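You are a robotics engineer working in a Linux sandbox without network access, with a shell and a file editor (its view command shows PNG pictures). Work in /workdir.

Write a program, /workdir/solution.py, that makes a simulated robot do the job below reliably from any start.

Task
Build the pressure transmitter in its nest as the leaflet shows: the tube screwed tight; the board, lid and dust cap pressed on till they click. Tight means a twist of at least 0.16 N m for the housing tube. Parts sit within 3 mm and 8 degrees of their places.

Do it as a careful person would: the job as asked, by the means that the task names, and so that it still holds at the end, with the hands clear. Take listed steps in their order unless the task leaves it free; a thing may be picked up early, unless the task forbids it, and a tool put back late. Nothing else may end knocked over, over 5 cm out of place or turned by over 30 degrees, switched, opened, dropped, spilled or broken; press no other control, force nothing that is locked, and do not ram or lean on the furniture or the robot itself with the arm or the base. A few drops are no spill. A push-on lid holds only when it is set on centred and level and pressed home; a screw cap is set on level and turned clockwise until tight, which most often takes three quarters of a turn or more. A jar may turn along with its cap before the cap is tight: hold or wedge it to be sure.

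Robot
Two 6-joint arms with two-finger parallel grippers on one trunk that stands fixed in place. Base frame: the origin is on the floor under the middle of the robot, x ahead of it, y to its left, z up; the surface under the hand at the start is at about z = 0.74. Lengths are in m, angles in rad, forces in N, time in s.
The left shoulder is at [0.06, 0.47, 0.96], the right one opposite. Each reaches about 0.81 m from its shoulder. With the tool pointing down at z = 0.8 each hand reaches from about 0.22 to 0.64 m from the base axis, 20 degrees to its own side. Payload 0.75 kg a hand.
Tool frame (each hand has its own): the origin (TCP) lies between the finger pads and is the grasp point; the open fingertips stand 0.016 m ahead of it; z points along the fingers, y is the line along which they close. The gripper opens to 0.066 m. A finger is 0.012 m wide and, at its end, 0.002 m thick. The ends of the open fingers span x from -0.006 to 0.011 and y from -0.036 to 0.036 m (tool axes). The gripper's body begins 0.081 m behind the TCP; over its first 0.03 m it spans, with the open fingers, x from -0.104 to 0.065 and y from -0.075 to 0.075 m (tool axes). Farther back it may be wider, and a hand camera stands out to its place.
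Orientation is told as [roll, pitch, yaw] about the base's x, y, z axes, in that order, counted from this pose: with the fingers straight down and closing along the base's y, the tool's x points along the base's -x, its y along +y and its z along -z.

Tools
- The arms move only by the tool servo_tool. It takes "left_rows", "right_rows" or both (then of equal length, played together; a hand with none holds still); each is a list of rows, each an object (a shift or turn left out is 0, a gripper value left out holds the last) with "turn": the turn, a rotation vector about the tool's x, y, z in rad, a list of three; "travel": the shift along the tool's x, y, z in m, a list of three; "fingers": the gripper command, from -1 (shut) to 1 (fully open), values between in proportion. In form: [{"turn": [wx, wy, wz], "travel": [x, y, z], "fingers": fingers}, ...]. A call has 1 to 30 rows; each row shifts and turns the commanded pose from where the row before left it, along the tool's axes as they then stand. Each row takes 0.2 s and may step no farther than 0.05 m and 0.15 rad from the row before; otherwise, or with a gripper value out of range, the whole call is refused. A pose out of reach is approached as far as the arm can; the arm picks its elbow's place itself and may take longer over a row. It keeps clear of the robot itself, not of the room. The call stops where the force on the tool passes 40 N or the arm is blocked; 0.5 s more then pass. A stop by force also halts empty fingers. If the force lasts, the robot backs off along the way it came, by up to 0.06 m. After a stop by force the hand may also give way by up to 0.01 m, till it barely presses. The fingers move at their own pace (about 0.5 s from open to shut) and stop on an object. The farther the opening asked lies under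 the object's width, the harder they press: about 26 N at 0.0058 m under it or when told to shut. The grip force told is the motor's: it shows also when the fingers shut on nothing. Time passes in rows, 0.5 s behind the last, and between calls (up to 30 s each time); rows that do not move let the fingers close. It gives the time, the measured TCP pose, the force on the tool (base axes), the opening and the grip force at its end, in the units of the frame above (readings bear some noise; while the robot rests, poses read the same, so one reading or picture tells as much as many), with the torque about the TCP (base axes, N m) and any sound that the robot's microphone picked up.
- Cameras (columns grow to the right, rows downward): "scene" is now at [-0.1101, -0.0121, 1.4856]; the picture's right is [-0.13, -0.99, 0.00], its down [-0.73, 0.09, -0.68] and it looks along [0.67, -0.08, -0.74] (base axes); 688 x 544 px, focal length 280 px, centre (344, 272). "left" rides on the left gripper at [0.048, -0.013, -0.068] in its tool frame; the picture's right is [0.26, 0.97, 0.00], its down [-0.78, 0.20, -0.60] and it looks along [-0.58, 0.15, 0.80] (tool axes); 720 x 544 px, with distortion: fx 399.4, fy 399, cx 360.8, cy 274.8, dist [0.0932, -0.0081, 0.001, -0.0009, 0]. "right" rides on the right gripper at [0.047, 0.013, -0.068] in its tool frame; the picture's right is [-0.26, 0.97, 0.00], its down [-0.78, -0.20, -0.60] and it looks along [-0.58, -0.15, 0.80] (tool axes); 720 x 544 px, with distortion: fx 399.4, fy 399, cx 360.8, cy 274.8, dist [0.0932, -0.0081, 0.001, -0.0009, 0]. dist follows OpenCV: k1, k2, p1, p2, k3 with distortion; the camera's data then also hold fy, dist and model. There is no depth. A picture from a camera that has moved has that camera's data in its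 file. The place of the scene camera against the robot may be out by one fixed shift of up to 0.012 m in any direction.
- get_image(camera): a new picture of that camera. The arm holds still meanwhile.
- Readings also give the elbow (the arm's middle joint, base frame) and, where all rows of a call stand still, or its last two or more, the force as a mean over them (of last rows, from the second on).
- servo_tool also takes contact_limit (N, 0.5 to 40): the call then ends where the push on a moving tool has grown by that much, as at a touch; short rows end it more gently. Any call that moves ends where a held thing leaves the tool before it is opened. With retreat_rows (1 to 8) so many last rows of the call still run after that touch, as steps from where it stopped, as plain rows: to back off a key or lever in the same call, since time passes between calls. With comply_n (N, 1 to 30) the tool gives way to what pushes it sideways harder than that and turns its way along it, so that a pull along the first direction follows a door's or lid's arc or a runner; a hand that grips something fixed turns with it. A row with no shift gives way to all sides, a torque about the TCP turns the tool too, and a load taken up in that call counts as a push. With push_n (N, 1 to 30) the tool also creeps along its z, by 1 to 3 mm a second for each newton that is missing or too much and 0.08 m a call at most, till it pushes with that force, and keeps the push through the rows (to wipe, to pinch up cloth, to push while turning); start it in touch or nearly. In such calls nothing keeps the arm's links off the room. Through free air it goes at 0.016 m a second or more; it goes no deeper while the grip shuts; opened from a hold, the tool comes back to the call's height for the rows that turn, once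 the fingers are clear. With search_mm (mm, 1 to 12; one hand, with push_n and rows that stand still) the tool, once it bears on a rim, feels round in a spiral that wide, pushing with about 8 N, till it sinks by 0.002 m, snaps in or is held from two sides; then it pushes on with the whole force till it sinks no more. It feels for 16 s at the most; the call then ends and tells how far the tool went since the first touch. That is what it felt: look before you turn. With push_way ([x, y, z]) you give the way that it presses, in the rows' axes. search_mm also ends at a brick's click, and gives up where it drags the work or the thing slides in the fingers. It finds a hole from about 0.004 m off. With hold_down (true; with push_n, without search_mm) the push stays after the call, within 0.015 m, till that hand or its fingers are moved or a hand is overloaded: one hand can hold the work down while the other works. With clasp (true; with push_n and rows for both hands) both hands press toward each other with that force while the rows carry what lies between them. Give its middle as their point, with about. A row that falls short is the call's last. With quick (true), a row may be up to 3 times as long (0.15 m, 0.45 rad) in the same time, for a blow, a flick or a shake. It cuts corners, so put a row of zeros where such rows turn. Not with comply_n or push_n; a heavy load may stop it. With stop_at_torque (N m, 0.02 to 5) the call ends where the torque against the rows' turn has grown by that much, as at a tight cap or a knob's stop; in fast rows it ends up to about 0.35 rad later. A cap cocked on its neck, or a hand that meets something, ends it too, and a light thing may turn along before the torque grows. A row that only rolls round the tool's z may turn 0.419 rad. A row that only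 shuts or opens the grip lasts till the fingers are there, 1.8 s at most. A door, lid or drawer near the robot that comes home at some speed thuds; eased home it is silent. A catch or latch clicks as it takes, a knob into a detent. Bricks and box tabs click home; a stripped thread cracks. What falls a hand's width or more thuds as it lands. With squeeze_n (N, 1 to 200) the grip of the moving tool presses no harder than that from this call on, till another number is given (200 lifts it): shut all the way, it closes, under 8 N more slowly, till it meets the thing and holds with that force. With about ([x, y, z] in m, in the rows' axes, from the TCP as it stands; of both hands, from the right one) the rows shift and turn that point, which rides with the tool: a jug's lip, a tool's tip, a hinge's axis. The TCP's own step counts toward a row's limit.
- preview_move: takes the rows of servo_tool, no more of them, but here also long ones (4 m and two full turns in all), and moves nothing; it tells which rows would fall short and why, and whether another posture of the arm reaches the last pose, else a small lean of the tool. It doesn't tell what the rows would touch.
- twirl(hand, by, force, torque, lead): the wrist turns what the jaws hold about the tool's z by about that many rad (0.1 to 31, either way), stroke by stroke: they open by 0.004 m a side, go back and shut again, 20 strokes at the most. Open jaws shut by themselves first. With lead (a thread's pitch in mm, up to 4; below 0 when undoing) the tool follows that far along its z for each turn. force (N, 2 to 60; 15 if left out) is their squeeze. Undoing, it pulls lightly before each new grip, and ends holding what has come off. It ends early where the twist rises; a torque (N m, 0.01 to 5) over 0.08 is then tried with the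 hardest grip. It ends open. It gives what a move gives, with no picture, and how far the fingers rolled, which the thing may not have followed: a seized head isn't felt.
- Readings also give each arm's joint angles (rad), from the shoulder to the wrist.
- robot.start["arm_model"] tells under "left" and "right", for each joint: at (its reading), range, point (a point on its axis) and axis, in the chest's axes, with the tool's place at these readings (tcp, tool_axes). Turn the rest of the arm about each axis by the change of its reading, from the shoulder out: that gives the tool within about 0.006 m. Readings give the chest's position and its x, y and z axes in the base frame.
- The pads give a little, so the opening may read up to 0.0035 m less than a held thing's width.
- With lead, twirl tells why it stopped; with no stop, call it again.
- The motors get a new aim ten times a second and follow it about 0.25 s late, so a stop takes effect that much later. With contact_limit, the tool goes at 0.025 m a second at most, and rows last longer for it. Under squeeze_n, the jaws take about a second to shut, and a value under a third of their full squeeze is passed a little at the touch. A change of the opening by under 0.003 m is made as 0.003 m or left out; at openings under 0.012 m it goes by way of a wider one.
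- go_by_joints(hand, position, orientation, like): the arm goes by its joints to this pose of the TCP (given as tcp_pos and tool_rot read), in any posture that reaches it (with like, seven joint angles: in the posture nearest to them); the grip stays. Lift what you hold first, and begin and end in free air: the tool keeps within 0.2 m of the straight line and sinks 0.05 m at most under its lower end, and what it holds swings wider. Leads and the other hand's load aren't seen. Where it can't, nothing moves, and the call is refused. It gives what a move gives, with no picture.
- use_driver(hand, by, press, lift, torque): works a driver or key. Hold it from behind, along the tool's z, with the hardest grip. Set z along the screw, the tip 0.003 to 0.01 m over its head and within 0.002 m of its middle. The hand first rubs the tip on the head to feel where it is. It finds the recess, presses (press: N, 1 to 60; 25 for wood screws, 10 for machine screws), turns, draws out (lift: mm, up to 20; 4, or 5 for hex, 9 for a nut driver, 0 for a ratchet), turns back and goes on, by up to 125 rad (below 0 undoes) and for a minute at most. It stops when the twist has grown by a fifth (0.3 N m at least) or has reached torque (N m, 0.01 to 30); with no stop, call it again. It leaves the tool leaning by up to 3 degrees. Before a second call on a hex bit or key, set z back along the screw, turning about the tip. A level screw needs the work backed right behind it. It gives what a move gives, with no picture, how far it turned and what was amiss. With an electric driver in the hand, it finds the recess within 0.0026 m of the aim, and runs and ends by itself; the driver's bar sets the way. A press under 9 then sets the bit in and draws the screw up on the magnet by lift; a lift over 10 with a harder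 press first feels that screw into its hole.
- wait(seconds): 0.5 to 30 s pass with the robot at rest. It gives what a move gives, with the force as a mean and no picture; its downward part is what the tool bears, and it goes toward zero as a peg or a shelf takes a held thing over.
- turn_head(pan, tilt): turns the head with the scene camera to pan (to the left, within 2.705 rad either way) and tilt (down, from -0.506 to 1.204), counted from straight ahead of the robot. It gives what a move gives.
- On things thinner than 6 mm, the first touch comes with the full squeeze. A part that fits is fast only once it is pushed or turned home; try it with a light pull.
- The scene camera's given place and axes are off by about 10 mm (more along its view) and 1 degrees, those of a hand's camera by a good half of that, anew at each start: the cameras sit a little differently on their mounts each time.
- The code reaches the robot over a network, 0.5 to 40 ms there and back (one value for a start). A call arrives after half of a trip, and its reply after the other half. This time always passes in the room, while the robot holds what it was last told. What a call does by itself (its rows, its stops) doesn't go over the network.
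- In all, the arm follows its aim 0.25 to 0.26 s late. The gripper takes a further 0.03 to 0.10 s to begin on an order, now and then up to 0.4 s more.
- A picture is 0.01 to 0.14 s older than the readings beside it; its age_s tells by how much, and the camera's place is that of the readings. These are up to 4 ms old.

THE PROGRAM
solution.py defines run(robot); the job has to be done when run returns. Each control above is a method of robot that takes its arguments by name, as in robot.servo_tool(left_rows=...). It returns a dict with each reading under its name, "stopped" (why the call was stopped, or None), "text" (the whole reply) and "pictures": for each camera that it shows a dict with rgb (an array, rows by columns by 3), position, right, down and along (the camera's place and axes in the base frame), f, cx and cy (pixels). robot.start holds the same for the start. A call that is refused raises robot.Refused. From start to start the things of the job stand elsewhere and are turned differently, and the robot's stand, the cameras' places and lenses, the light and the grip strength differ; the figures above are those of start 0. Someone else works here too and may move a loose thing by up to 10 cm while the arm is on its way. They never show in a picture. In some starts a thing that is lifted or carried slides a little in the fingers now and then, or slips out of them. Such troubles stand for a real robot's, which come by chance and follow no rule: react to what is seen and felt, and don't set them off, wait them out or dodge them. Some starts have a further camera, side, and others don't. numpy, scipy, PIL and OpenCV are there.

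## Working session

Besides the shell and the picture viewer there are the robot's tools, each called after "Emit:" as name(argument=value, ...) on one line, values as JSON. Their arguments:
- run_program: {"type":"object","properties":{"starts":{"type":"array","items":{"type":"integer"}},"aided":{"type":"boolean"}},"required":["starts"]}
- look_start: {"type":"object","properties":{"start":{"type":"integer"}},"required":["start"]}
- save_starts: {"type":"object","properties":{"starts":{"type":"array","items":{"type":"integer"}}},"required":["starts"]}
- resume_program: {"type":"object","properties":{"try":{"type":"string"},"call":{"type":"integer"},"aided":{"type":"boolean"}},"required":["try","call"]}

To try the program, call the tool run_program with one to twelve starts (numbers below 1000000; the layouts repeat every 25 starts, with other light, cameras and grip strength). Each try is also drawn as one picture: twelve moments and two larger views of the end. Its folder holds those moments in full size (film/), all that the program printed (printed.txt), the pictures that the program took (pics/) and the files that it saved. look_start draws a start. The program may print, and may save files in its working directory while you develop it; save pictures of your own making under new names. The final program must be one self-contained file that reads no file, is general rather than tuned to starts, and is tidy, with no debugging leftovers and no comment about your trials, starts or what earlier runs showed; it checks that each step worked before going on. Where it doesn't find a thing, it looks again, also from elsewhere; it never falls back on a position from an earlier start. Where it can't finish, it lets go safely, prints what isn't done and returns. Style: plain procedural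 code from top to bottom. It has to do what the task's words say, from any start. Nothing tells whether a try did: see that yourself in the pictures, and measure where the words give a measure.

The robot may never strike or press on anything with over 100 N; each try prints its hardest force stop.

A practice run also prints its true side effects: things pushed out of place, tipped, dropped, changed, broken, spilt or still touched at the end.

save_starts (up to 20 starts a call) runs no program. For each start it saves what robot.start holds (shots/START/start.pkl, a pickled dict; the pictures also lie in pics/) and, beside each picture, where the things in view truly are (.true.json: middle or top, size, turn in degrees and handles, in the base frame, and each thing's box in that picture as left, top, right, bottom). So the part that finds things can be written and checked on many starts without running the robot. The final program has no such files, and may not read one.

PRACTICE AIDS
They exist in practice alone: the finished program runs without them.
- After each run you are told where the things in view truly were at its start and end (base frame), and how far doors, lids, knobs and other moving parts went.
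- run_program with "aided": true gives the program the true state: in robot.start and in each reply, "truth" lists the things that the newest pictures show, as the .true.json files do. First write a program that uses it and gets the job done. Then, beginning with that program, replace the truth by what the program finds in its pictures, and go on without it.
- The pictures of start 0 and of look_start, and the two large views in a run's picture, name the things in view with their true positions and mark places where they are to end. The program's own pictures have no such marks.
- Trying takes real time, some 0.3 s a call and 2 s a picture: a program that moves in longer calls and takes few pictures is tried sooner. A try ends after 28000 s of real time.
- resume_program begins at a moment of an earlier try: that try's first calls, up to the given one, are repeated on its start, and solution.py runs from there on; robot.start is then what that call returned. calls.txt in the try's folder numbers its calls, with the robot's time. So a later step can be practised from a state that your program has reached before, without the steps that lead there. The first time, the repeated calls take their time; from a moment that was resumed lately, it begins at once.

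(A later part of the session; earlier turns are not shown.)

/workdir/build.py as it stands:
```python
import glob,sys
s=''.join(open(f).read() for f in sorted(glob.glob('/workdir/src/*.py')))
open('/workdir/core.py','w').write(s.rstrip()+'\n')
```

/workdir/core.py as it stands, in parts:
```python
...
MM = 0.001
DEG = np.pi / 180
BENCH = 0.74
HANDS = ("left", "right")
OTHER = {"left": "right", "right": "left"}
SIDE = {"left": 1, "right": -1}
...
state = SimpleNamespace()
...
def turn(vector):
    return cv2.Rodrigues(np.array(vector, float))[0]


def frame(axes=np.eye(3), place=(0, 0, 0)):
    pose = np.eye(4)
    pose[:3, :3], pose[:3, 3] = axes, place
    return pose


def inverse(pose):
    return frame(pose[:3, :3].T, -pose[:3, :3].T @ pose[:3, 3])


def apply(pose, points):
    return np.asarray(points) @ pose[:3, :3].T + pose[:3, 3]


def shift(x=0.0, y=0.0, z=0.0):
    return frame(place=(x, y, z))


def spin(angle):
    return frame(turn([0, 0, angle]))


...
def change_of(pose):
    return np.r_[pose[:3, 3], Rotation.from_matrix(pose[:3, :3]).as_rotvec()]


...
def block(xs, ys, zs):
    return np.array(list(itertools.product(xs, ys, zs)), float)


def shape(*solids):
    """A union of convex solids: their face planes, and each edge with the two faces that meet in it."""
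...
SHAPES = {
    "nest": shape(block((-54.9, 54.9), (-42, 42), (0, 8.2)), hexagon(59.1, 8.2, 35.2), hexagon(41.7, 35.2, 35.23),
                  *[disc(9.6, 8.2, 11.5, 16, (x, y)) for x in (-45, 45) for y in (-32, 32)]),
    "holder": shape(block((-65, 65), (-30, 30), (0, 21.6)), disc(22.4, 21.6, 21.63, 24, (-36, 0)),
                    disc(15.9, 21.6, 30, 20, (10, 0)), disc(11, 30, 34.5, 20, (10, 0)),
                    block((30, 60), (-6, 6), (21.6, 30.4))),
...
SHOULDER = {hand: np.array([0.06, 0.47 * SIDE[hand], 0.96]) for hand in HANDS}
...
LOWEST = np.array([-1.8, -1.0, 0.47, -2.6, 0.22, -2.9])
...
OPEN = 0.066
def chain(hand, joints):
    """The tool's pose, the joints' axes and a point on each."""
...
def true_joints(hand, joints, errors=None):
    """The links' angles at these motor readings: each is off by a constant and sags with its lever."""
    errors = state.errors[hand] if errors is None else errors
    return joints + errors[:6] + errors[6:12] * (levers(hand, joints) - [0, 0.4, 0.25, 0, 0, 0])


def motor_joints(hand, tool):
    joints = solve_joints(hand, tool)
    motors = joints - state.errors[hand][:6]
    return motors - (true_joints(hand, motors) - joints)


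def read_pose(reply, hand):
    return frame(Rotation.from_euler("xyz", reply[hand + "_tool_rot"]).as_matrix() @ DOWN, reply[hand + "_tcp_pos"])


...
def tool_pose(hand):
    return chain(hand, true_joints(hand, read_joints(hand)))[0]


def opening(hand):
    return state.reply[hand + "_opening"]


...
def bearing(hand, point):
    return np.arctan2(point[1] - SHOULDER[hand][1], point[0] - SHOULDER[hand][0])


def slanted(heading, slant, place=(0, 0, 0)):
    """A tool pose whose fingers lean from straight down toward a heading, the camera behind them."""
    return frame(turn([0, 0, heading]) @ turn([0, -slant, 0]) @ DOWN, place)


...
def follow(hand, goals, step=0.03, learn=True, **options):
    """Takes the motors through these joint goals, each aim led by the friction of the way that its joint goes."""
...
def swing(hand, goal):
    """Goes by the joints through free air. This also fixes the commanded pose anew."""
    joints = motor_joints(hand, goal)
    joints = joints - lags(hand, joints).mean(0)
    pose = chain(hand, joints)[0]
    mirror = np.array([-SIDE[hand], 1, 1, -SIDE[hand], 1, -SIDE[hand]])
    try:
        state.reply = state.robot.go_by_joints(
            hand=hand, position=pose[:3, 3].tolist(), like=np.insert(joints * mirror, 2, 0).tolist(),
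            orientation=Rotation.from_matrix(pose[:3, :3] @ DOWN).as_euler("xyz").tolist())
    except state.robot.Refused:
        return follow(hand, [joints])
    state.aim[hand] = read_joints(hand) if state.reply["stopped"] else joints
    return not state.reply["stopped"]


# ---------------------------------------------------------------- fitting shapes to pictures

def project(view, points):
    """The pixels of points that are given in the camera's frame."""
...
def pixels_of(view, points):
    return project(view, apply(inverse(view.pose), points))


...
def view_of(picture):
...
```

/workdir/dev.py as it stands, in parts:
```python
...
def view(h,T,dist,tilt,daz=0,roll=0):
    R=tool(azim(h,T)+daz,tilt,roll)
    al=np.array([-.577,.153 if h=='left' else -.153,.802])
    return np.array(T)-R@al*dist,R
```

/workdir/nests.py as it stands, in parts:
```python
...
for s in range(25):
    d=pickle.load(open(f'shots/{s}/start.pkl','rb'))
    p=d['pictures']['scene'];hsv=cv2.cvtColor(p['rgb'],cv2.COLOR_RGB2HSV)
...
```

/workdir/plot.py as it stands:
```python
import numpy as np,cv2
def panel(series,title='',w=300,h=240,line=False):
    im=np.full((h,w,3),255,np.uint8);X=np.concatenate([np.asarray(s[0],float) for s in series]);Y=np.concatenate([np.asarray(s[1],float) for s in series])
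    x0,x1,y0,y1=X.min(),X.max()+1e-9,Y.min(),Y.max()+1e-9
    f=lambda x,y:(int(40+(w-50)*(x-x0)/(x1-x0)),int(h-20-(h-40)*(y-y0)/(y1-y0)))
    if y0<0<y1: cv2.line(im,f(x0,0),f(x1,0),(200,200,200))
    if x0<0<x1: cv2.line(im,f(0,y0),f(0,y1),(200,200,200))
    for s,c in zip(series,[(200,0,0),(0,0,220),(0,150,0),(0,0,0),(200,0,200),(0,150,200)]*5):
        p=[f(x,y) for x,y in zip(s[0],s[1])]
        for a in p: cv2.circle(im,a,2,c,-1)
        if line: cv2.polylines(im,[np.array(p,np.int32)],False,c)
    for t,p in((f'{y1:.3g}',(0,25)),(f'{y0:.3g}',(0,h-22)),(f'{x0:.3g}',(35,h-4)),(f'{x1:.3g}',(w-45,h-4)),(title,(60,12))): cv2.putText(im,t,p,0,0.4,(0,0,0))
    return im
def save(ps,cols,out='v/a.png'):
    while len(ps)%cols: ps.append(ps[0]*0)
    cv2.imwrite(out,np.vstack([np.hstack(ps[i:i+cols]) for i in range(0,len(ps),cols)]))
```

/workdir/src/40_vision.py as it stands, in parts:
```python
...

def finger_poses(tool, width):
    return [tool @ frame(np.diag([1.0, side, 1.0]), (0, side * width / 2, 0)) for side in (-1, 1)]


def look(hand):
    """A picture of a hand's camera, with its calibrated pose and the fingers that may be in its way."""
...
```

```bash
cd /workdir && cat > t1.py <<'E'
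from core import *
import pickle
np.set_printoptions(precision=2,suppress=True,linewidth=200)
for run in ('007','008'):
  m,log=pickle.load(open(f'runs/{run}_start1/log.pkl','rb'))
  for h in HANDS:
    M=np.array([change_of(inverse(read_pose(e[2],h))@view_of(e[1]).pose)*1000 for e in log if e[0]=='pic' and e[1]['cam']==h])
    print(run,h,len(M),M.mean(0),M.std(0))
st=pickle.load(open(f'shots/1/start.pkl','rb'))
for h in HANDS: print(change_of(inverse(read_pose(st,h))@view_of(st['pictures'][h]).pose)*1000)
np.set_printoptions(precision=6)
for e in log[:40]:
    if e[0]=='pic': print(e[1]['cam'],e[1]['position'],e[1]['along'],e[2][e[1]['cam']+'_tcp_pos'],e[2][e[1]['cam']+'_tool_rot'])
E
python3 t1.py
```

```text
007 left 17 [  47.14  -12.59  -67.62 -545.25 -416.58 1263.9 ] [0.16 0.23 0.23 1.1  0.79 0.65]
007 right 17 [  47.21   12.96  -66.08 -450.36 -582.31 1758.65] [0.41 0.39 0.17 0.76 0.95 0.83]
008 left 7 [  47.19  -12.62  -67.8  -545.44 -415.97 1263.61] [0.08 0.12 0.09 0.9  0.66 0.56]
008 right 10 [  47.45   12.94  -66.   -450.83 -582.16 1758.39] [0.68 0.05 0.14 0.39 0.31 0.39]
[  47.32  -12.82  -67.52 -546.2  -417.9  1263.73]
[  47.24   13.47  -65.87 -450.18 -581.86 1759.5 ]
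left [0.2557 0.2709 0.9618] [ 0.5245 -0.23   -0.8198] [0.2984, 0.2521, 0.8927] [0.002, 0.031, -0.689]
left [0.2557 0.2714 0.9615] [ 0.5278 -0.2334 -0.8167] [0.2987, 0.2522, 0.8925] [0.003, 0.026, -0.695]
left [0.2556 0.2716 0.9616] [ 0.5263 -0.236  -0.8169] [0.2986, 0.2522, 0.8926] [0.003, 0.026, -0.7]
left [0.2555 0.2716 0.9617] [ 0.5264 -0.2361 -0.8167] [0.2986, 0.2522, 0.8926] [0.003, 0.026, -0.7]
left [0.2555 0.2716 0.9617] [ 0.5266 -0.2363 -0.8166] [0.2986, 0.2522, 0.8927] [0.003, 0.026, -0.7]
left [0.2554 0.2716 0.9618] [ 0.5267 -0.2365 -0.8165] [0.2985, 0.2522, 0.8928] [0.003, 0.026, -0.7]
right [ 0.2344 -0.2701  0.9605] [ 0.5266  0.2409 -0.8153] [0.2776, -0.2511, 0.8933] [-0.002, 0.024, 0.696]
right [ 0.2349 -0.2704  0.9604] [ 0.5268  0.2412 -0.8151] [0.278, -0.2514, 0.8934] [-0.002, 0.024, 0.696]
right [ 0.2348 -0.2705  0.9604] [ 0.5268  0.2413 -0.815 ] [0.278, -0.2515, 0.8934] [-0.002, 0.024, 0.696]
right [ 0.2347 -0.2706  0.9604] [ 0.5269  0.2414 -0.8149] [0.2779, -0.2516, 0.8935] [-0.002, 0.024, 0.696]
right [ 0.2347 -0.2707  0.9604] [ 0.527   0.2415 -0.8149] [0.2778, -0.2517, 0.8935] [-0.002, 0.024, 0.696]
right [ 0.2346 -0.2707  0.9605] [ 0.5271  0.2413 -0.8149] [0.2778, -0.2517, 0.8935] [-0.002, 0.024, 0.696]
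right [ 0.2123 -0.1467  0.9543] [ 0.6103  0.7516 -0.2501] [0.2633, -0.0844, 0.934] [0.002, -0.69, 1.044]
right [ 0.2122 -0.1469  0.954 ] [ 0.6102  0.7515 -0.2508] [0.2632, -0.0847, 0.9338] [0.002, -0.69, 1.044]
right [ 0.2121 -0.147   0.9538] [ 0.6101  0.7514 -0.2514] [0.2631, -0.0848, 0.9335] [0.002, -0.69, 1.044]
right [ 0.212  -0.1469  0.9533] [ 0.6101  0.7513 -0.2518] [0.2627, -0.085, 0.9328] [0.002, -0.688, 1.044]
```

```bash
cd /workdir && cat > t1.py <<'E'
from core import *
import pickle
ims=[]
for s in (0,2,5,8,9,13,19,20):
    st=pickle.load(open(f'shots/{s}/start.pkl','rb'))
    v=view_of(st['pictures']['scene'])
    xs,ys=np.meshgrid(np.arange(0.85,0.18,-0.002),np.arange(0.65,-0.7,-0.002),indexing='ij')
    px=pixels_of(v,np.stack([xs,ys,xs*0+BENCH],-1)).astype(np.float32)
    im=cv2.remap(v.rgb,px,None,cv2.INTER_CUBIC)[...,::-1].copy();cv2.putText(im,str(s),(5,20),0,.7,(0,255,255),2);ims.append(im)
cv2.imwrite('v/a.png',np.vstack([np.hstack(ims[i:i+2]) for i in range(0,8,2)]))
E
python3 t1.py
```

```text
(no output)
```

View /workdir/v/a.png

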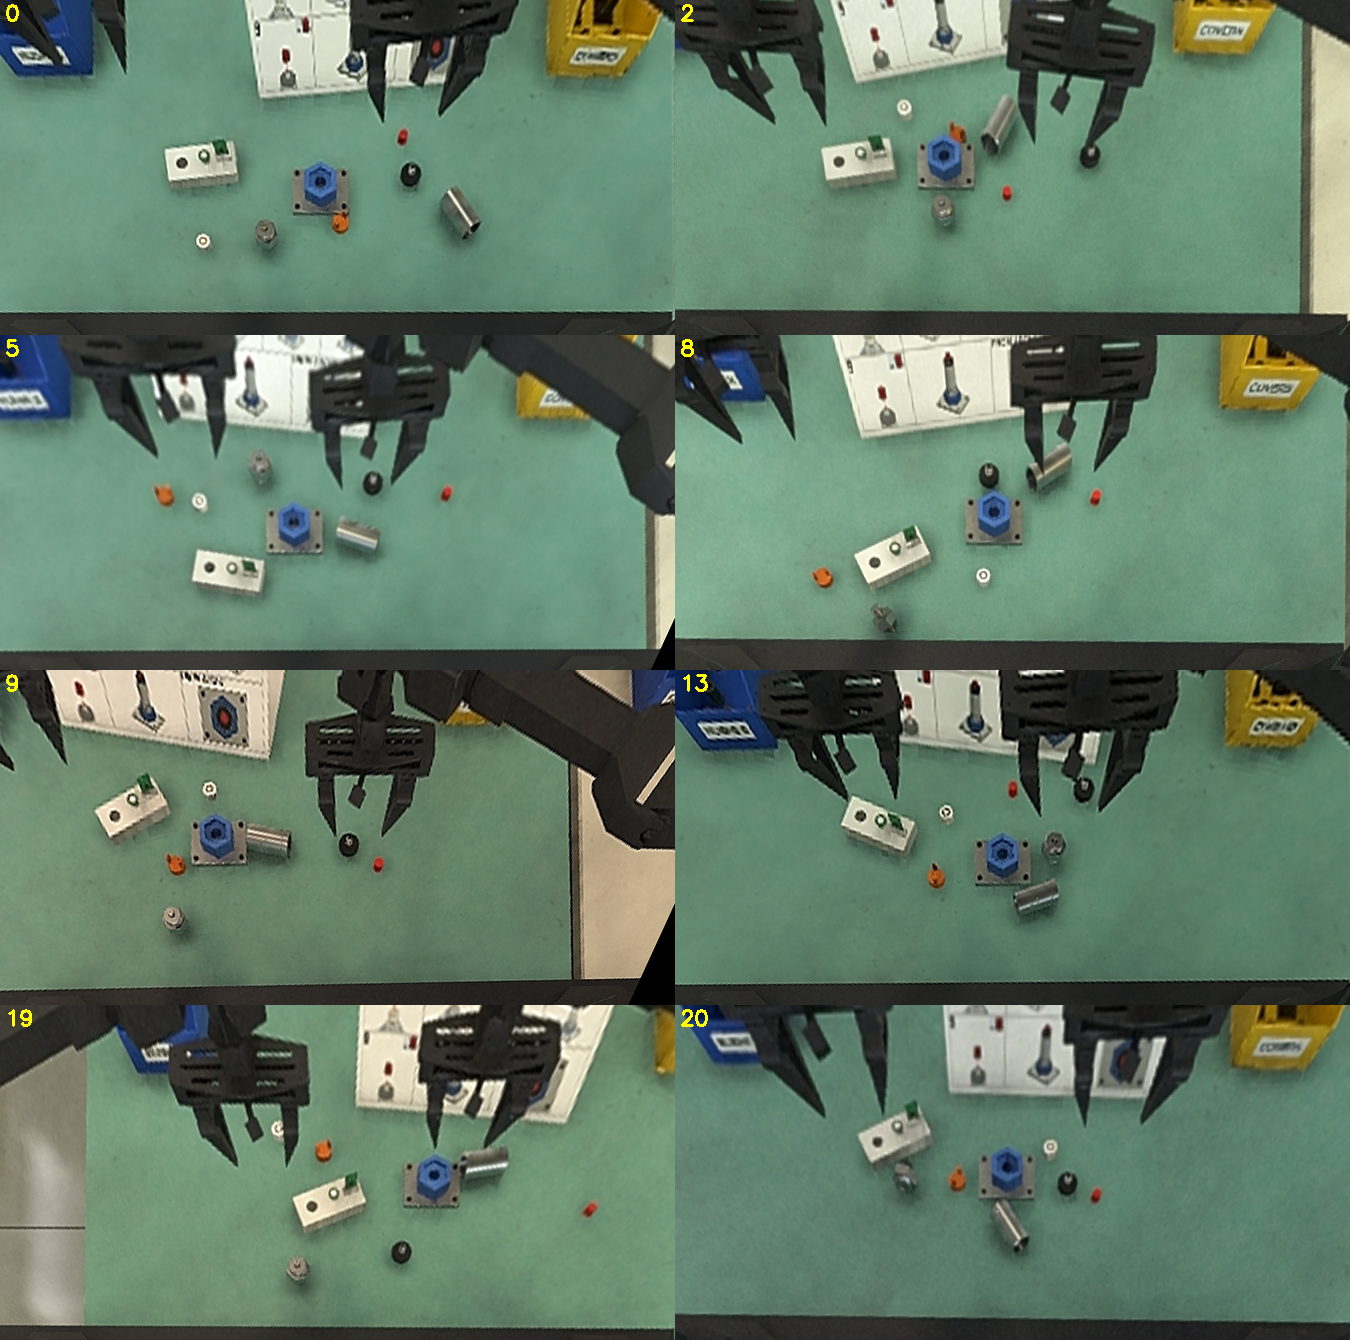

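```bash
cd /workdir && cat > tru.py <<'E'
from core import *
import pickle,json
NAMES={'pressure port':'port','sealing gasket':'gasket','measuring cell':'cell','board carrier':'carrier','circuit board':'board','housing tube':'tube','connector lid':'lid','dust cap':'cap','parts holder':'holder'}
def truth(s):
    out={}
    for c in('scene','left','right'):
        for t in json.load(open(f'/workdir/shots/{s%25}/pics/000_{c}.true.json'))['things']: out.setdefault(NAMES[t['name']],t)
    return out
E
cat > t1.py <<'E'
from tru import *
import plot
S={}
for s in range(25):
    st=pickle.load(open(f'shots/{s}/start.pkl','rb'))
    for c in('scene','left','right'):
        v=view_of(st['pictures'][c]);im=v.rgb.astype(np.float32)+4
        xs,ys=np.meshgrid(np.arange(0.28,0.62,0.004),np.arange(-.35,.35,0.004),indexing='ij')
        P=apply(inverse(v.pose),np.stack([xs,ys,xs*0+BENCH],-1)).reshape(-1,3);px=project(v,P).astype(int);ok=(P[:,2]>0)&(px>0).all(1)&(px<[680,540]).all(1)
        col=im[px[ok,1],px[ok,0]];col=col[col[:,1]>1.1*col[:,0]];mat=np.median(col,0)
        if c=='scene':print(s,mat,end=';')
        for t in json.load(open(f'shots/{s}/pics/000_{c}.true.json'))['things']:
            l,tp,r,b=t['box'];w,h=r-l,b-tp
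            p=im[tp+h//4:b-h//4+1,l+w//4:r-w//4+1].reshape(-1,3)
            if len(p)==0: continue
            p=np.log(p[np.random.randint(len(p),size=12)]/mat)
            S.setdefault((NAMES[t['name']],c=='scene'),[]).append(np.c_[p[:,0]-p[:,1],p[:,2]-p[:,1],p.mean(1)])
ps=[]
for n in NAMES.values():
    a=np.vstack(S[n,True]);b=np.vstack(S.get((n,False),S[n,True]))
    ps.append(plot.panel([(a[:,0],a[:,1]),(b[:,0],b[:,1]),([-1.5,2.5],[-1.5,1])],n+' u-v',260,220));ps.append(plot.panel([(a[:,0],a[:,2]),(b[:,0],b[:,2]),([-1.5,2.5],[-2,1])],n+' u-l',260,220))
plot.save(ps,6)
E
python3 t1.py
```

```text
0 [108. 150. 126.];Traceback (most recent call last):
  File "/workdir/t1.py", line 13, in <module>
    l,tp,r,b=t['box'];w,h=r-l,b-tp
             ~^^^^^^^
KeyError: 'box'
```

View /workdir/v/a.png

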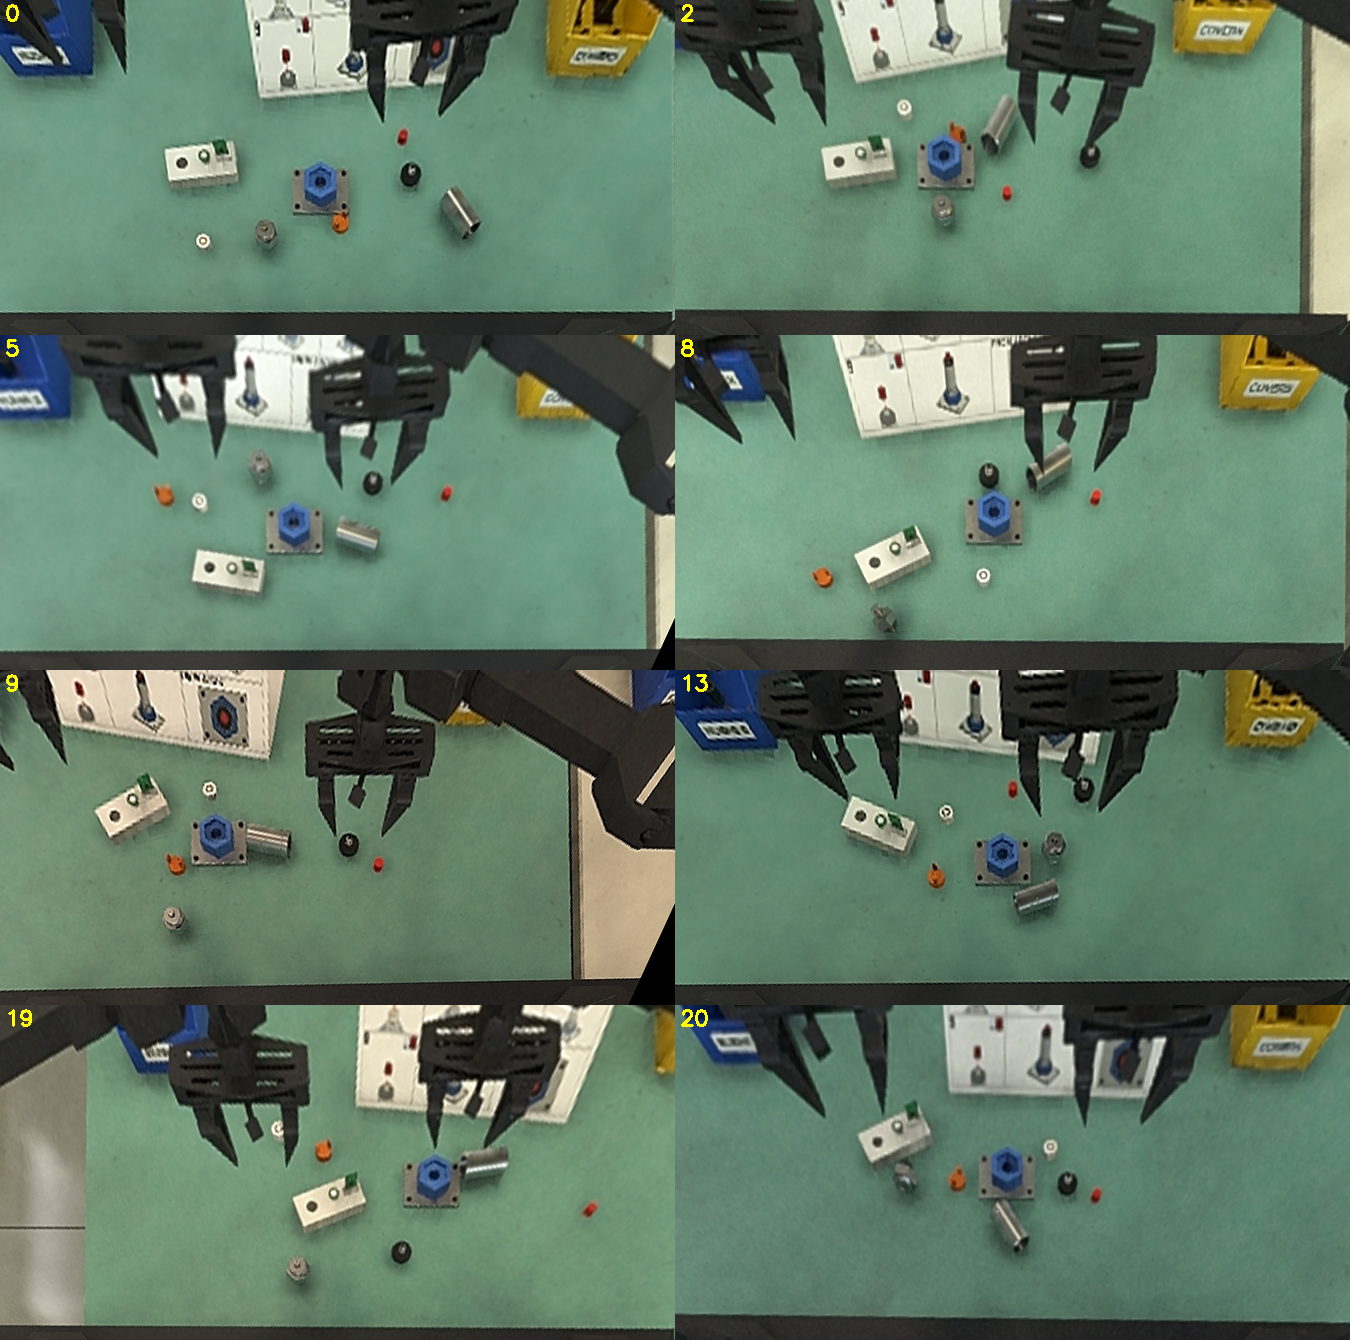

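```bash
cd /workdir && sed -i "s/            l,tp,r,b=t\['box'\]/            if 'box' not in t: continue\n            l,tp,r,b=t['box']/" t1.py && python3 t1.py
```

```text
0 [108. 150. 126.];1 [110. 148. 125.];2 [109. 150. 123.];3 [102. 146. 124.];4 [123. 163. 132.];5 [112. 154. 131.];6 [104. 145. 119.];7 [ 92. 135. 116.];8 [118. 160. 134.];Traceback (most recent call last):
  File "/workdir/t1.py", line 18, in <module>
    S.setdefault((NAMES[t['name']],c=='scene'),[]).append(np.c_[p[:,0]-p[:,1],p[:,2]-p[:,1],p.mean(1)])
                  ~~~~~^^^^^^^^^^^
KeyError: 'transmitter leaflet'
```

View /workdir/v/a.png

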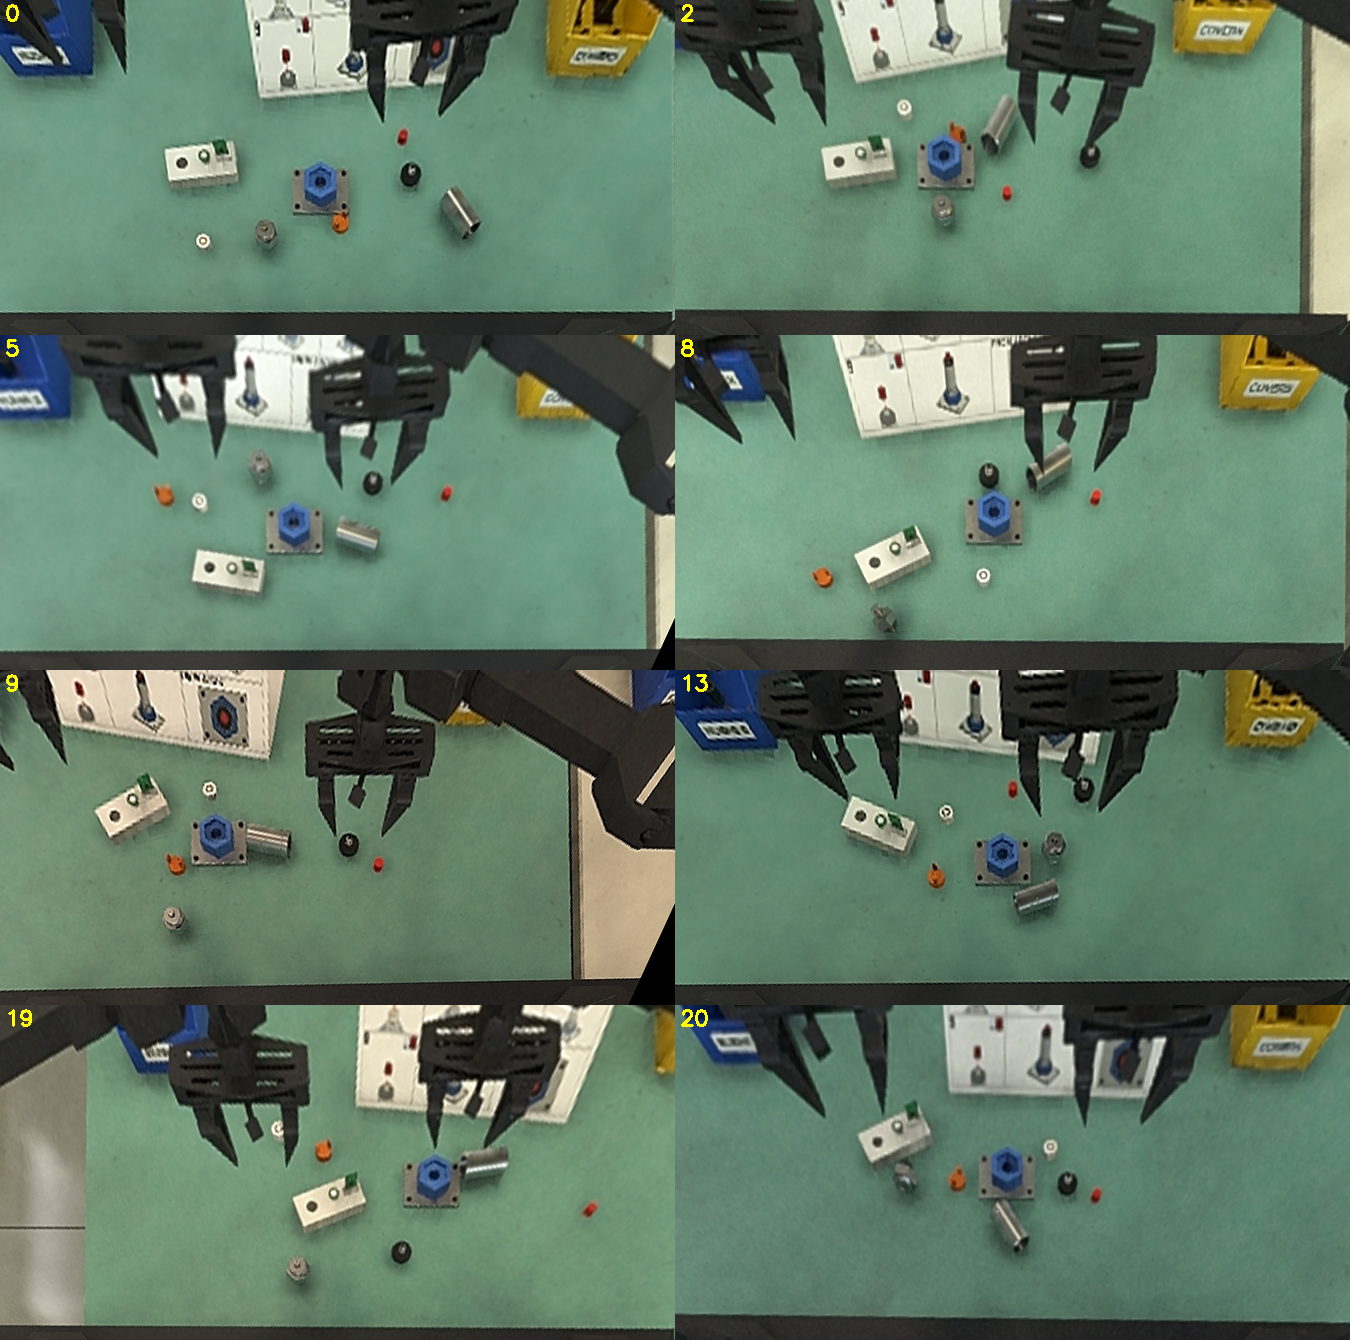

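```bash
cd /workdir && rm v/a.png && sed -i "s/'parts holder':'holder'}/'parts holder':'holder','transmitter leaflet':'leaflet'}/" tru.py && python3 t1.py && ls v/a.png
```

```text
0 [108. 150. 126.];1 [110. 148. 125.];2 [109. 150. 123.];3 [102. 146. 124.];4 [123. 163. 132.];5 [112. 154. 131.];6 [104. 145. 119.];7 [ 92. 135. 116.];8 [118. 160. 134.];9 [105. 133. 107.];10 [ 90. 135. 118.];11 [108. 145. 124.];12 [106. 144. 119.];13 [ 93. 130. 107.];14 [111. 148. 119.];15 [ 98. 132. 110.];16 [114. 155. 129.];17 [124. 164. 134.];18 [108. 147. 121.];19 [115. 150. 120.];20 [ 93. 128. 109.];21 [110. 148. 119.];22 [109. 148. 119.];23 [ 96. 133. 112.];24 [101. 139. 115.];v/a.png
```

View /workdir/v/a.png

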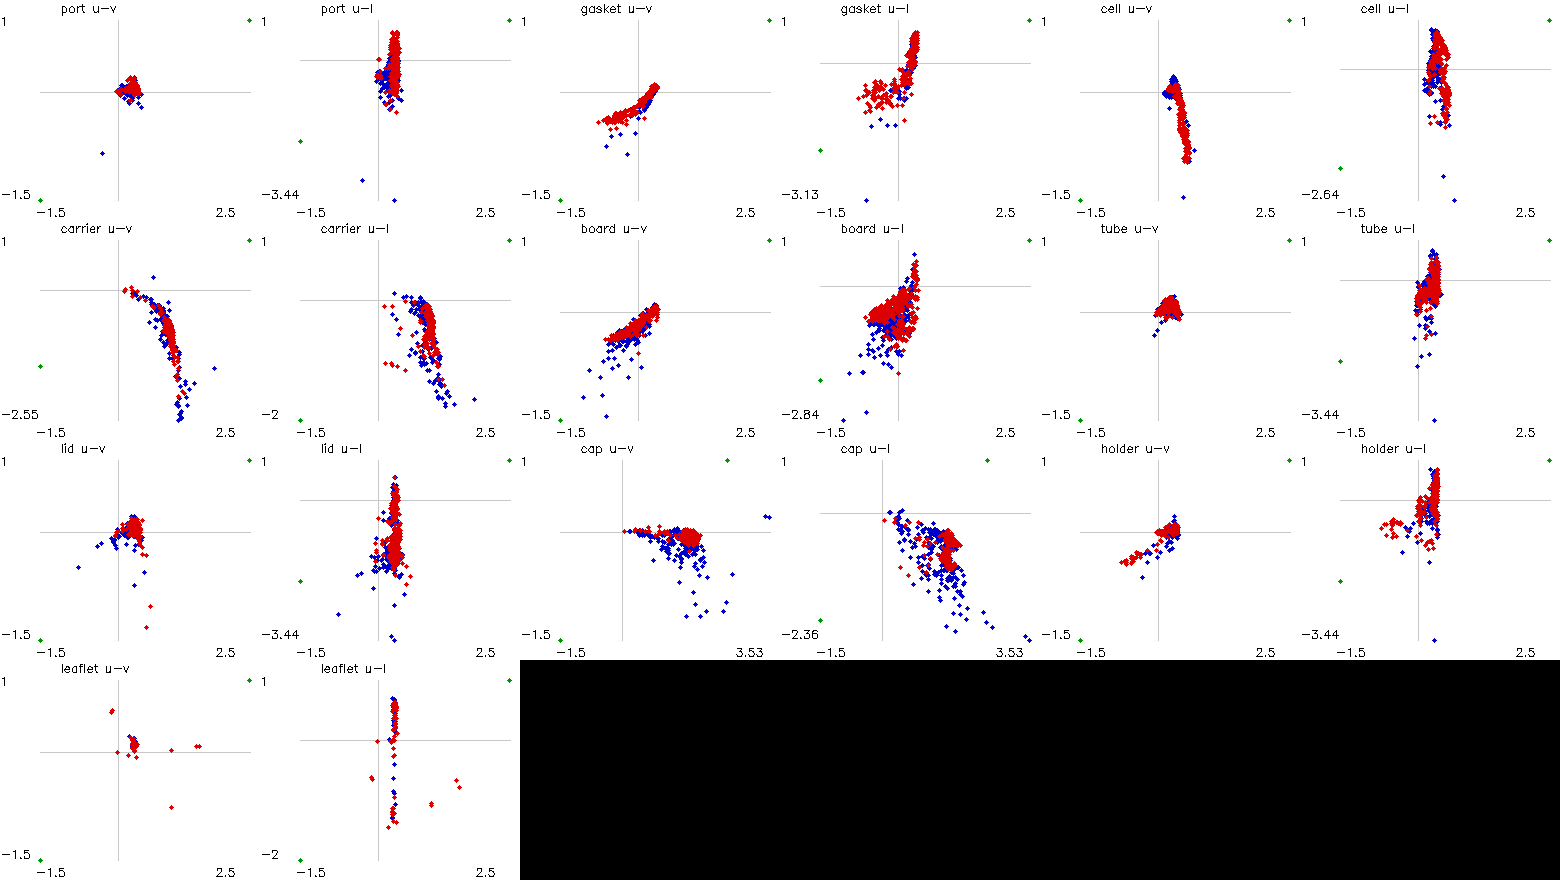

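```bash
cd /workdir && cat > src/35_room.py <<'E'

# ---------------------------------------------------------------- keeping clear
# The room is a map of heights over the bench.

CELL, MAP_CORNER, MAP_SIZE = 2 * MM, np.array([0.0, -0.8]), (500, 800)
CLUTTER = 0.065


def along_edges(solid, gap):
    return np.vstack([np.linspace(a, b, int(np.linalg.norm(b - a) / gap) + 2) for a, b in solid.ends])


FINGER_POINTS = along_edges(SHAPES["finger"], 9 * MM)
BODY_POINTS = along_edges(shape(block((-30, 36), (-75, 75), (-110, -81)), block((-105, -55), (-22, 22), (-135, -88)),
                                block((36, 66), (-26, 26), (-95, -64)), block((-35, 35), (-35, 35), (-230, -110))),
                          25 * MM)


def disc_of(radius, cell=CELL):
    return cv2.getStructuringElement(cv2.MORPH_ELLIPSE, (2 * int(round(radius / cell)) + 1,) * 2)


def finger_poses(tool, width):
    return [tool @ frame(np.diag([1.0, side, 1.0]), (0, side * width / 2, 0)) for side in (-1, 1)]


def hand_points(*widths):
    return np.vstack([apply(pose, FINGER_POINTS) for width in widths for pose in finger_poses(np.eye(4), width)]
                     + [BODY_POINTS])


def raise_map(heights, corners):
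    patch = cv2.convexHull(np.rint((corners[:, :2] - MAP_CORNER) / CELL).astype(np.int32)[:, ::-1].copy())
    inside = cv2.fillConvexPoly(np.zeros(MAP_SIZE, np.uint8), patch, 1) > 0
    heights[inside] = np.maximum(heights[inside], corners[:, 2].max() - BENCH)


def height_map(skip=(), beside=None, floor=0.0):
    """The heights of the furniture, of the things but those skipped, and of the arm that another moves beside."""
    heights = np.maximum(state.furniture, floor)
    for name, pose in state.things.items():
        for solid in SHAPES[name].solids if name not in skip else ():
            raise_map(heights, apply(pose, solid))
    if beside:
        tool = tool_pose(beside)
        arm = [end + block((-1, 1), (-1, 1), (0, 10)) * 0.05 for end in (SHOULDER[beside], apply(tool, [0, 0, -0.2]))]
        raise_map(heights, np.vstack(arm))
        raise_map(heights, apply(tool, hand_points(OPEN)))
    return heights


def headroom(heights, poses, points, margin):
    """How far these points of the tool stay above what lies within a margin beside them, for each pose."""
    heights = cv2.dilate(heights, disc_of(margin))
    places = points @ np.swapaxes(poses[..., :3, :3], -1, -2) + poses[..., None, :3, 3]
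    cells = np.clip(np.rint((places[..., :2] - MAP_CORNER) / CELL).astype(int), 0, np.array(MAP_SIZE) - 1)
    return (places[..., 2] - BENCH - heights[cells[..., 0], cells[..., 1]]).min(-1)


def moving_points(hand):
    points = hand_points(opening(hand))
    if hand in state.held:
        name, in_tool = state.held[hand]
        points = np.vstack([points, apply(in_tool, SHAPES[name].corners)])
    return points


def raised(hand, pose, lift):
    """A pose that is lifted, and drawn in a little so that it stays in reach."""
    out = bearing(hand, pose[:3, 3])
    return shift(-0.3 * lift * np.cos(out), -0.3 * lift * np.sin(out), lift) @ pose


def travel(hand, goal, floor=CLUTTER):
    """Goes to a pose over everything in the way. The way is lifted at both ends as far as is needed."""
    heights, points = height_map(beside=OTHER[hand], floor=floor), moving_points(hand)
    start, best = tool_pose(hand), None
    for lifts in sorted(itertools.product((0, 0.015, 0.03, 0.05, 0.08, 0.12, 0.17), repeat=2), key=sum):
        ends = [motor_joints(hand, raised(hand, pose, lift)) for pose, lift in zip((start, goal), lifts)]
        way = np.array([chain(hand, true_joints(hand, joints))[0] for joints in np.linspace(*ends, 16)])
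        room = headroom(heights, way, points, 12 * MM).min()
        if (np.array(ends)[:, 2] > LOWEST[2] - 0.15).all() and (best is None or room > best[0] + MM):
            best = room, ends
        if room > 8 * MM:
            break
    if best is None or best[0] < 0:
        return False
    return follow(hand, best[1] + [motor_joints(hand, goal)], learn=False)


def parking(hand):
    return slanted(-0.15 * SIDE[hand], 0, (0.3, 0.45 * SIDE[hand], 1.0))


def park(*hands):
    for hand in hands:
        if np.linalg.norm(tool_pose(hand)[:3, 3] - parking(hand)[:3, 3]) > 0.03:
            travel(hand, parking(hand))
E
python3 - <<'E'
import re
s=open('/workdir/src/40_vision.py').read()
s=s.replace('''def finger_poses(tool, width):
    return [tool @ frame(np.diag([1.0, side, 1.0]), (0, side * width / 2, 0)) for side in (-1, 1)]


''','')
open('/workdir/src/40_vision.py','w').write(s)
E
cat > src/45_colour.py <<'E'

# ---------------------------------------------------------------- spotting things by their colour

COLOUR = {"nest": "blue or steel", "holder": "white or green", "tube": "steel", "port": "steel", "lid": "black",
          "cell": "white", "carrier": "orange", "cap": "red", "gasket": "green", "board": "green"}
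# The turn about its axis after which a thing looks the same (0 for a round one), in degrees.
PERIOD = {"nest": 180, "holder": 360, "port": 60, "carrier": 180, "board": 180}
# The leans at which a thing can rest on the bench, in degrees, the likeliest first.
RESTS = {"nest": [0], "holder": [0], "port": [0, 90], "gasket": [0], "cell": [0], "carrier": [0], "board": [90],
         "tube": [90, 0, 180], "lid": [0], "cap": [0]}


def colour_masks(view):
    """Where each colour is seen. Colours are judged against the green mat, which takes the light's tint out."""
    image = view.image + 4
    greenish = (image[..., 1] > 1.15 * image[..., 0]) & (image[..., 1] > 1.05 * image[..., 2]) & (image[..., 1] > 50)
    logs = np.log(image / (np.median(image[greenish], 0) if greenish.any() else 128))
    red, blue, light = logs[..., 0] - logs[..., 1], logs[..., 2] - logs[..., 1], logs.mean(2)
    grey = (red > 0.16) & (red < 0.7) & (blue < 0.4)
    masks = {"mat": (np.abs(red) < 0.16) & (np.abs(blue) < 0.16) & (light > -0.9) & (light < 0.4),
             "steel": grey * np.where(light > -1.1, 1, 0.5), "black": (light < -0.9) & (red < 0.8) & (red > -0.1),
             "white": grey * np.clip((light + 0.3) / 0.5, 0, 1), "blue": (blue > 0.4) & (red < 0.2),
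             "orange": (red > 0.7) & (blue < -0.3 * red), "red": (red > 0.8) & (blue >= -0.3 * red),
             "green": (red < 0.1) & (blue < -0.14) & (light < -0.2)}
    return {name: mask.astype(np.float32) for name, mask in masks.items()}


def resting(name, lean, yaw, place):
    """The pose of a thing that lies on the bench with its middle over a place."""
    pose = spin(yaw) @ frame(turn([lean * DEG, 0, 0] if name == "board" else [0, lean * DEG, 0]))
    lowest = apply(pose, SHAPES[name].corners)[:, 2].min()
    return shift(*(place[:2] - apply(pose, SHAPES[name].middle)[:2]), BENCH - lowest) @ pose


def middle_of(name, pose=None):
    return apply(state.things[name] if pose is None else pose, SHAPES[name].middle)


def shadow(view, name, pose, corner, cell, size, height):
    """What a thing covers of a level plane, as the camera sees it."""
    eye, mask = view.pose[:3, 3], np.zeros(size, np.uint8)
    for solid in SHAPES[name].solids:
        rays = apply(pose, solid) - eye
        cells = (eye[:2] + rays[:, :2] * (height - eye[2]) / np.minimum(rays[:, 2:], -5 * MM) - corner) / cell
        cv2.fillConvexPoly(mask, cv2.convexHull(np.rint(cells[:, ::-1] * 8).astype(np.int32)), 1, shift=3)
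    return mask


def from_above(view, images, corner, cell, size, height):
    """Lays pictures out on a level plane."""
    grid = np.moveaxis(np.indices(size), 0, -1) * cell + corner
    pixels = pixels_of(view, np.dstack([grid, np.full(size, height)])).astype(np.float32)
    return [cv2.remap(image, pixels, None, cv2.INTER_LINEAR) for image in images]


def spot(view, name, centre, reach, cell, leans):
    """Scores each way that a thing can rest at each place around a centre, by its colour and the mat around it.

    Returns (score, pose) pairs, the best first.
    """
    if not hasattr(view, "masks"):
        view.masks = colour_masks(view)
    height, rim = BENCH + 0.012, 1.8 * SHAPES[name].radius + 10 * MM
    size, corner = tuple((2 * (np.array(reach) + rim) / cell).astype(int)), centre[:2] - reach - rim
    own = np.max([view.masks[colour] for colour in COLOUR[name].split(" or ")], 0)
    own, mat, seen = from_above(view, [own, view.masks["mat"], np.ones_like(own)], corner, cell, size, height)
    for other, pose in [item for item in state.things.items() if item[0] != name] + [("finger", p) for p in view.fingers]:
        seen *= 1 - cv2.dilate(shadow(view, other, pose, corner, cell, size, height), disc_of(2 * cell, cell))
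    found, side = [], int(2 * rim / cell)
    for lean in leans:
        period = PERIOD.get(name, 0) if lean % 180 == 0 else 360
        for yaw in np.arange(0, period or 1, 15) * DEG:
            pose = resting(name, lean, yaw, centre)
            inside = shadow(view, name, pose, centre[:2] - rim, cell, (side, side), height)
            around = cv2.dilate(inside, disc_of(5 * MM + 2 * cell, cell)) - cv2.dilate(inside, disc_of(cell, cell))
            within, beside = (lambda image, t=t: cv2.matchTemplate(image, t / np.float32(t.sum()), cv2.TM_CCORR)
                              for t in (inside, around))
            scores = (within(own * seen) / np.maximum(within(seen), 0.7)
                      - 0.5 * beside((own + 1 - mat) * seen) / np.maximum(beside(seen), 0.7))
            for _ in range(3):
                peak = np.unravel_index(scores.argmax(), scores.shape)
                found.append((scores[peak], shift(*(np.array(peak) * cell - reach)) @ pose))
                cv2.circle(scores, (int(peak[1]), int(peak[0])), int(0.03 / cell), -9, -1)
    return sorted(found, key=lambda pair: -pair[0])
E
cat > t1.py <<'E'
from tru import *
import time
ims=[]
for s in range(25):
    st=pickle.load(open(f'shots/{s}/start.pkl','rb'));T=truth(s)
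    v=view_of(st['pictures']['scene']);state.things={};t0=time.time();out=[]
    for n in ('nest','holder','tube','port','lid','cell','carrier','cap'):
        f=spot(v,n,np.array([0.46,0.,0]),np.array([0.26,0.58]),3*MM,RESTS[n][:1])
        state.things[n]=f[0][1]
        second=[sc for sc,p in f if np.linalg.norm(middle_of(n,p)-middle_of(n))>0.05]
        e=np.linalg.norm(middle_of(n)[:2]-(T[n]['centre'][:2] if n in T else json.load(open('nests.json'))[str(s)])) if n in T or n=='nest' else 0
        out.append(f"{n} {f[0][0]:.2f}/{second[0]:.2f} {'XX' if e>0.045 else ''}{e*1000:.0f}")
    print(s,' | '.join(out),round(time.time()-t0,1))
E
python3 build.py && python3 t1.py
```

```text
0 nest 0.82/0.64 9 | holder 0.70/0.41 22 | tube 0.68/0.48 10 | port 0.63/0.45 19 | lid 0.59/0.39 14 | cell 0.75/0.48 18 | carrier 0.72/0.00 17 | cap 0.52/0.00 15 0.4
1 nest 0.84/0.64 7 | holder 0.75/0.52 16 | tube 0.63/0.52 22 | port 0.66/0.46 12 | lid 0.55/0.47 18 | cell 0.74/0.43 14 | carrier 0.62/0.00 19 | cap 0.60/0.00 17 0.4
2 nest 0.87/0.67 10 | holder 0.72/0.41 23 | tube 0.71/0.49 21 | port 0.70/0.43 25 | lid 0.57/0.52 XX195 | cell 0.88/0.45 18 | carrier 0.41/0.00 22 | cap 0.57/0.00 13 0.4
3 nest 0.85/0.59 8 | holder 0.73/0.25 30 | tube 0.51/0.48 XX322 | port 0.66/0.47 40 | lid 0.54/0.48 27 | cell 0.75/0.36 32 | carrier 0.58/0.00 30 | cap 0.59/0.00 29 0.4
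4 nest 0.63/0.58 11 | holder 0.67/0.36 1 | tube 0.75/0.47 12 | port 0.76/0.43 15 | lid 0.55/0.51 7 | cell 0.86/0.44 7 | carrier 0.51/0.00 11 | cap 0.49/0.00 8 0.4
5 nest 0.87/0.62 9 | holder 0.77/0.28 14 | tube 0.66/0.51 13 | port 0.65/0.45 21 | lid 0.45/0.44 XX71 | cell 0.84/0.37 10 | carrier 0.45/0.00 12 | cap 0.53/0.00 13 0.4
6 nest 0.78/0.64 9 | holder 0.74/0.37 34 | tube 0.66/0.50 33 | port 0.67/0.48 33 | lid 0.45/0.44 XX408 | cell 0.82/0.44 40 | carrier 0.54/0.00 36 | cap 0.54/0.00 28 0.4
7 nest 0.88/0.58 9 | holder 0.77/0.36 26 | tube 0.46/0.46 XX278 | port 0.52/0.51 XX214 | lid 0.55/0.43 26 | cell 0.80/0.53 24 | carrier 0.59/0.00 23 | cap 0.64/0.00 24 0.4
8 nest 0.89/0.70 7 | holder 0.76/0.44 30 | tube 0.68/0.50 29 | port 0.51/0.46 27 | lid 0.50/0.49 XX111 | cell 0.82/0.43 26 | carrier 0.60/0.00 29 | cap 0.59/0.00 24 0.4
9 nest 0.78/0.67 12 | holder 0.71/0.43 12 | tube 0.71/0.51 16 | port 0.67/0.46 16 | lid 0.64/0.49 13 | cell 0.68/0.45 12 | carrier 0.56/0.00 9 | cap 0.66/0.00 14 0.4
10 nest 0.87/0.71 9 | holder 0.74/0.40 17 | tube 0.51/0.50 XX313 | port 0.52/0.43 XX365 | lid 0.47/0.47 XX236 | cell 0.81/0.42 20 | carrier 0.41/0.00 16 | cap 0.53/0.00 18 0.4
11 nest 0.82/0.60 5 | holder 0.71/0.35 16 | tube 0.66/0.46 28 | port 0.53/0.40 22 | lid 0.66/0.45 21 | cell 0.66/0.49 12 | carrier 0.62/0.00 14 | cap 0.28/0.00 27 0.4
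12 nest 0.84/0.64 8 | holder 0.70/0.36 21 | tube 0.51/0.49 XX263 | port 0.66/0.50 17 | lid 0.45/0.41 17 | cell 0.87/0.43 22 | carrier 0.55/0.00 15 | cap 0.52/0.30 16 0.4
13 nest 0.82/0.56 7 | holder 0.69/0.32 11 | tube 0.76/0.47 20 | port 0.56/0.45 18 | lid 0.55/0.49 11 | cell 0.80/0.53 11 | carrier 0.58/0.00 11 | cap 0.55/0.00 11 0.4
14 nest 0.87/0.62 11 | holder 0.70/0.22 11 | tube 0.68/0.49 18 | port 0.67/0.44 19 | lid 0.58/0.51 9 | cell 0.79/0.56 13 | carrier 0.61/0.00 14 | cap 0.49/0.00 9 0.4
15 nest 0.86/0.60 5 | holder 0.78/0.44 18 | tube 0.66/0.50 11 | port 0.66/0.50 25 | lid 0.53/0.47 21 | cell 0.82/0.47 18 | carrier 0.59/0.00 17 | cap 0.63/0.00 17 0.4
16 nest 0.83/0.61 10 | holder 0.72/0.44 38 | tube 0.65/0.52 33 | port 0.55/0.51 XX310 | lid 0.58/0.48 35 | cell 0.37/0.36 XX296 | carrier 0.59/0.00 40 | cap 0.62/0.31 36 0.4
17 nest 0.77/0.59 8 | holder 0.70/0.49 23 | tube 0.70/0.49 17 | port 0.89/0.43 26 | lid 0.61/0.54 XX534 | cell 0.67/0.44 17 | carrier 0.60/0.00 17 | cap 0.61/0.22 17 0.4
18 nest 0.86/0.58 7 | holder 0.64/0.34 19 | tube 0.78/0.45 27 | port 0.63/0.54 15 | lid 0.64/0.55 22 | cell 0.73/0.40 26 | carrier 0.61/0.00 19 | cap 0.61/0.00 21 0.4
19 nest 0.75/0.69 10 | holder 0.75/0.49 17 | tube 0.70/0.49 20 | port 0.64/0.57 16 | lid 0.50/0.48 17 | cell 0.57/0.48 18 | carrier 0.49/0.00 20 | cap 0.38/0.00 12 0.4
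20 nest 0.81/0.66 6 | holder 0.69/0.43 17 | tube 0.76/0.48 16 | port 0.64/0.42 16 | lid 0.50/0.47 XX421 | cell 0.86/0.47 12 | carrier 0.53/0.00 12 | cap 0.50/0.00 12 0.4
21 nest 0.75/0.68 4 | holder 0.71/0.35 19 | tube 0.82/0.51 19 | port 0.67/0.45 20 | lid 0.60/0.49 9 | cell 0.82/0.34 17 | carrier 0.59/0.00 16 | cap 0.61/0.32 11 0.4
22 nest 0.84/0.62 8 | holder 0.63/0.32 6 | tube 0.78/0.39 16 | port 0.47/0.43 XX381 | lid 0.66/0.52 7 | cell 0.62/0.36 9 | carrier 0.60/0.00 6 | cap 0.67/0.00 4 0.4
23 nest 0.79/0.65 2 | holder 0.80/0.48 18 | tube 0.64/0.49 15 | port 0.61/0.44 12 | lid 0.57/0.45 15 | cell 0.78/0.48 20 | carrier 0.52/0.00 11 | cap 0.52/0.00 20 0.4
24 nest 0.75/0.55 4 | holder 0.70/0.42 19 | tube 0.66/0.51 12 | port 0.56/0.50 9 | lid 0.54/0.46 13 | cell 0.76/0.52 15 | carrier 0.53/0.00 25 | cap 0.58/0.00 15 0.4
```

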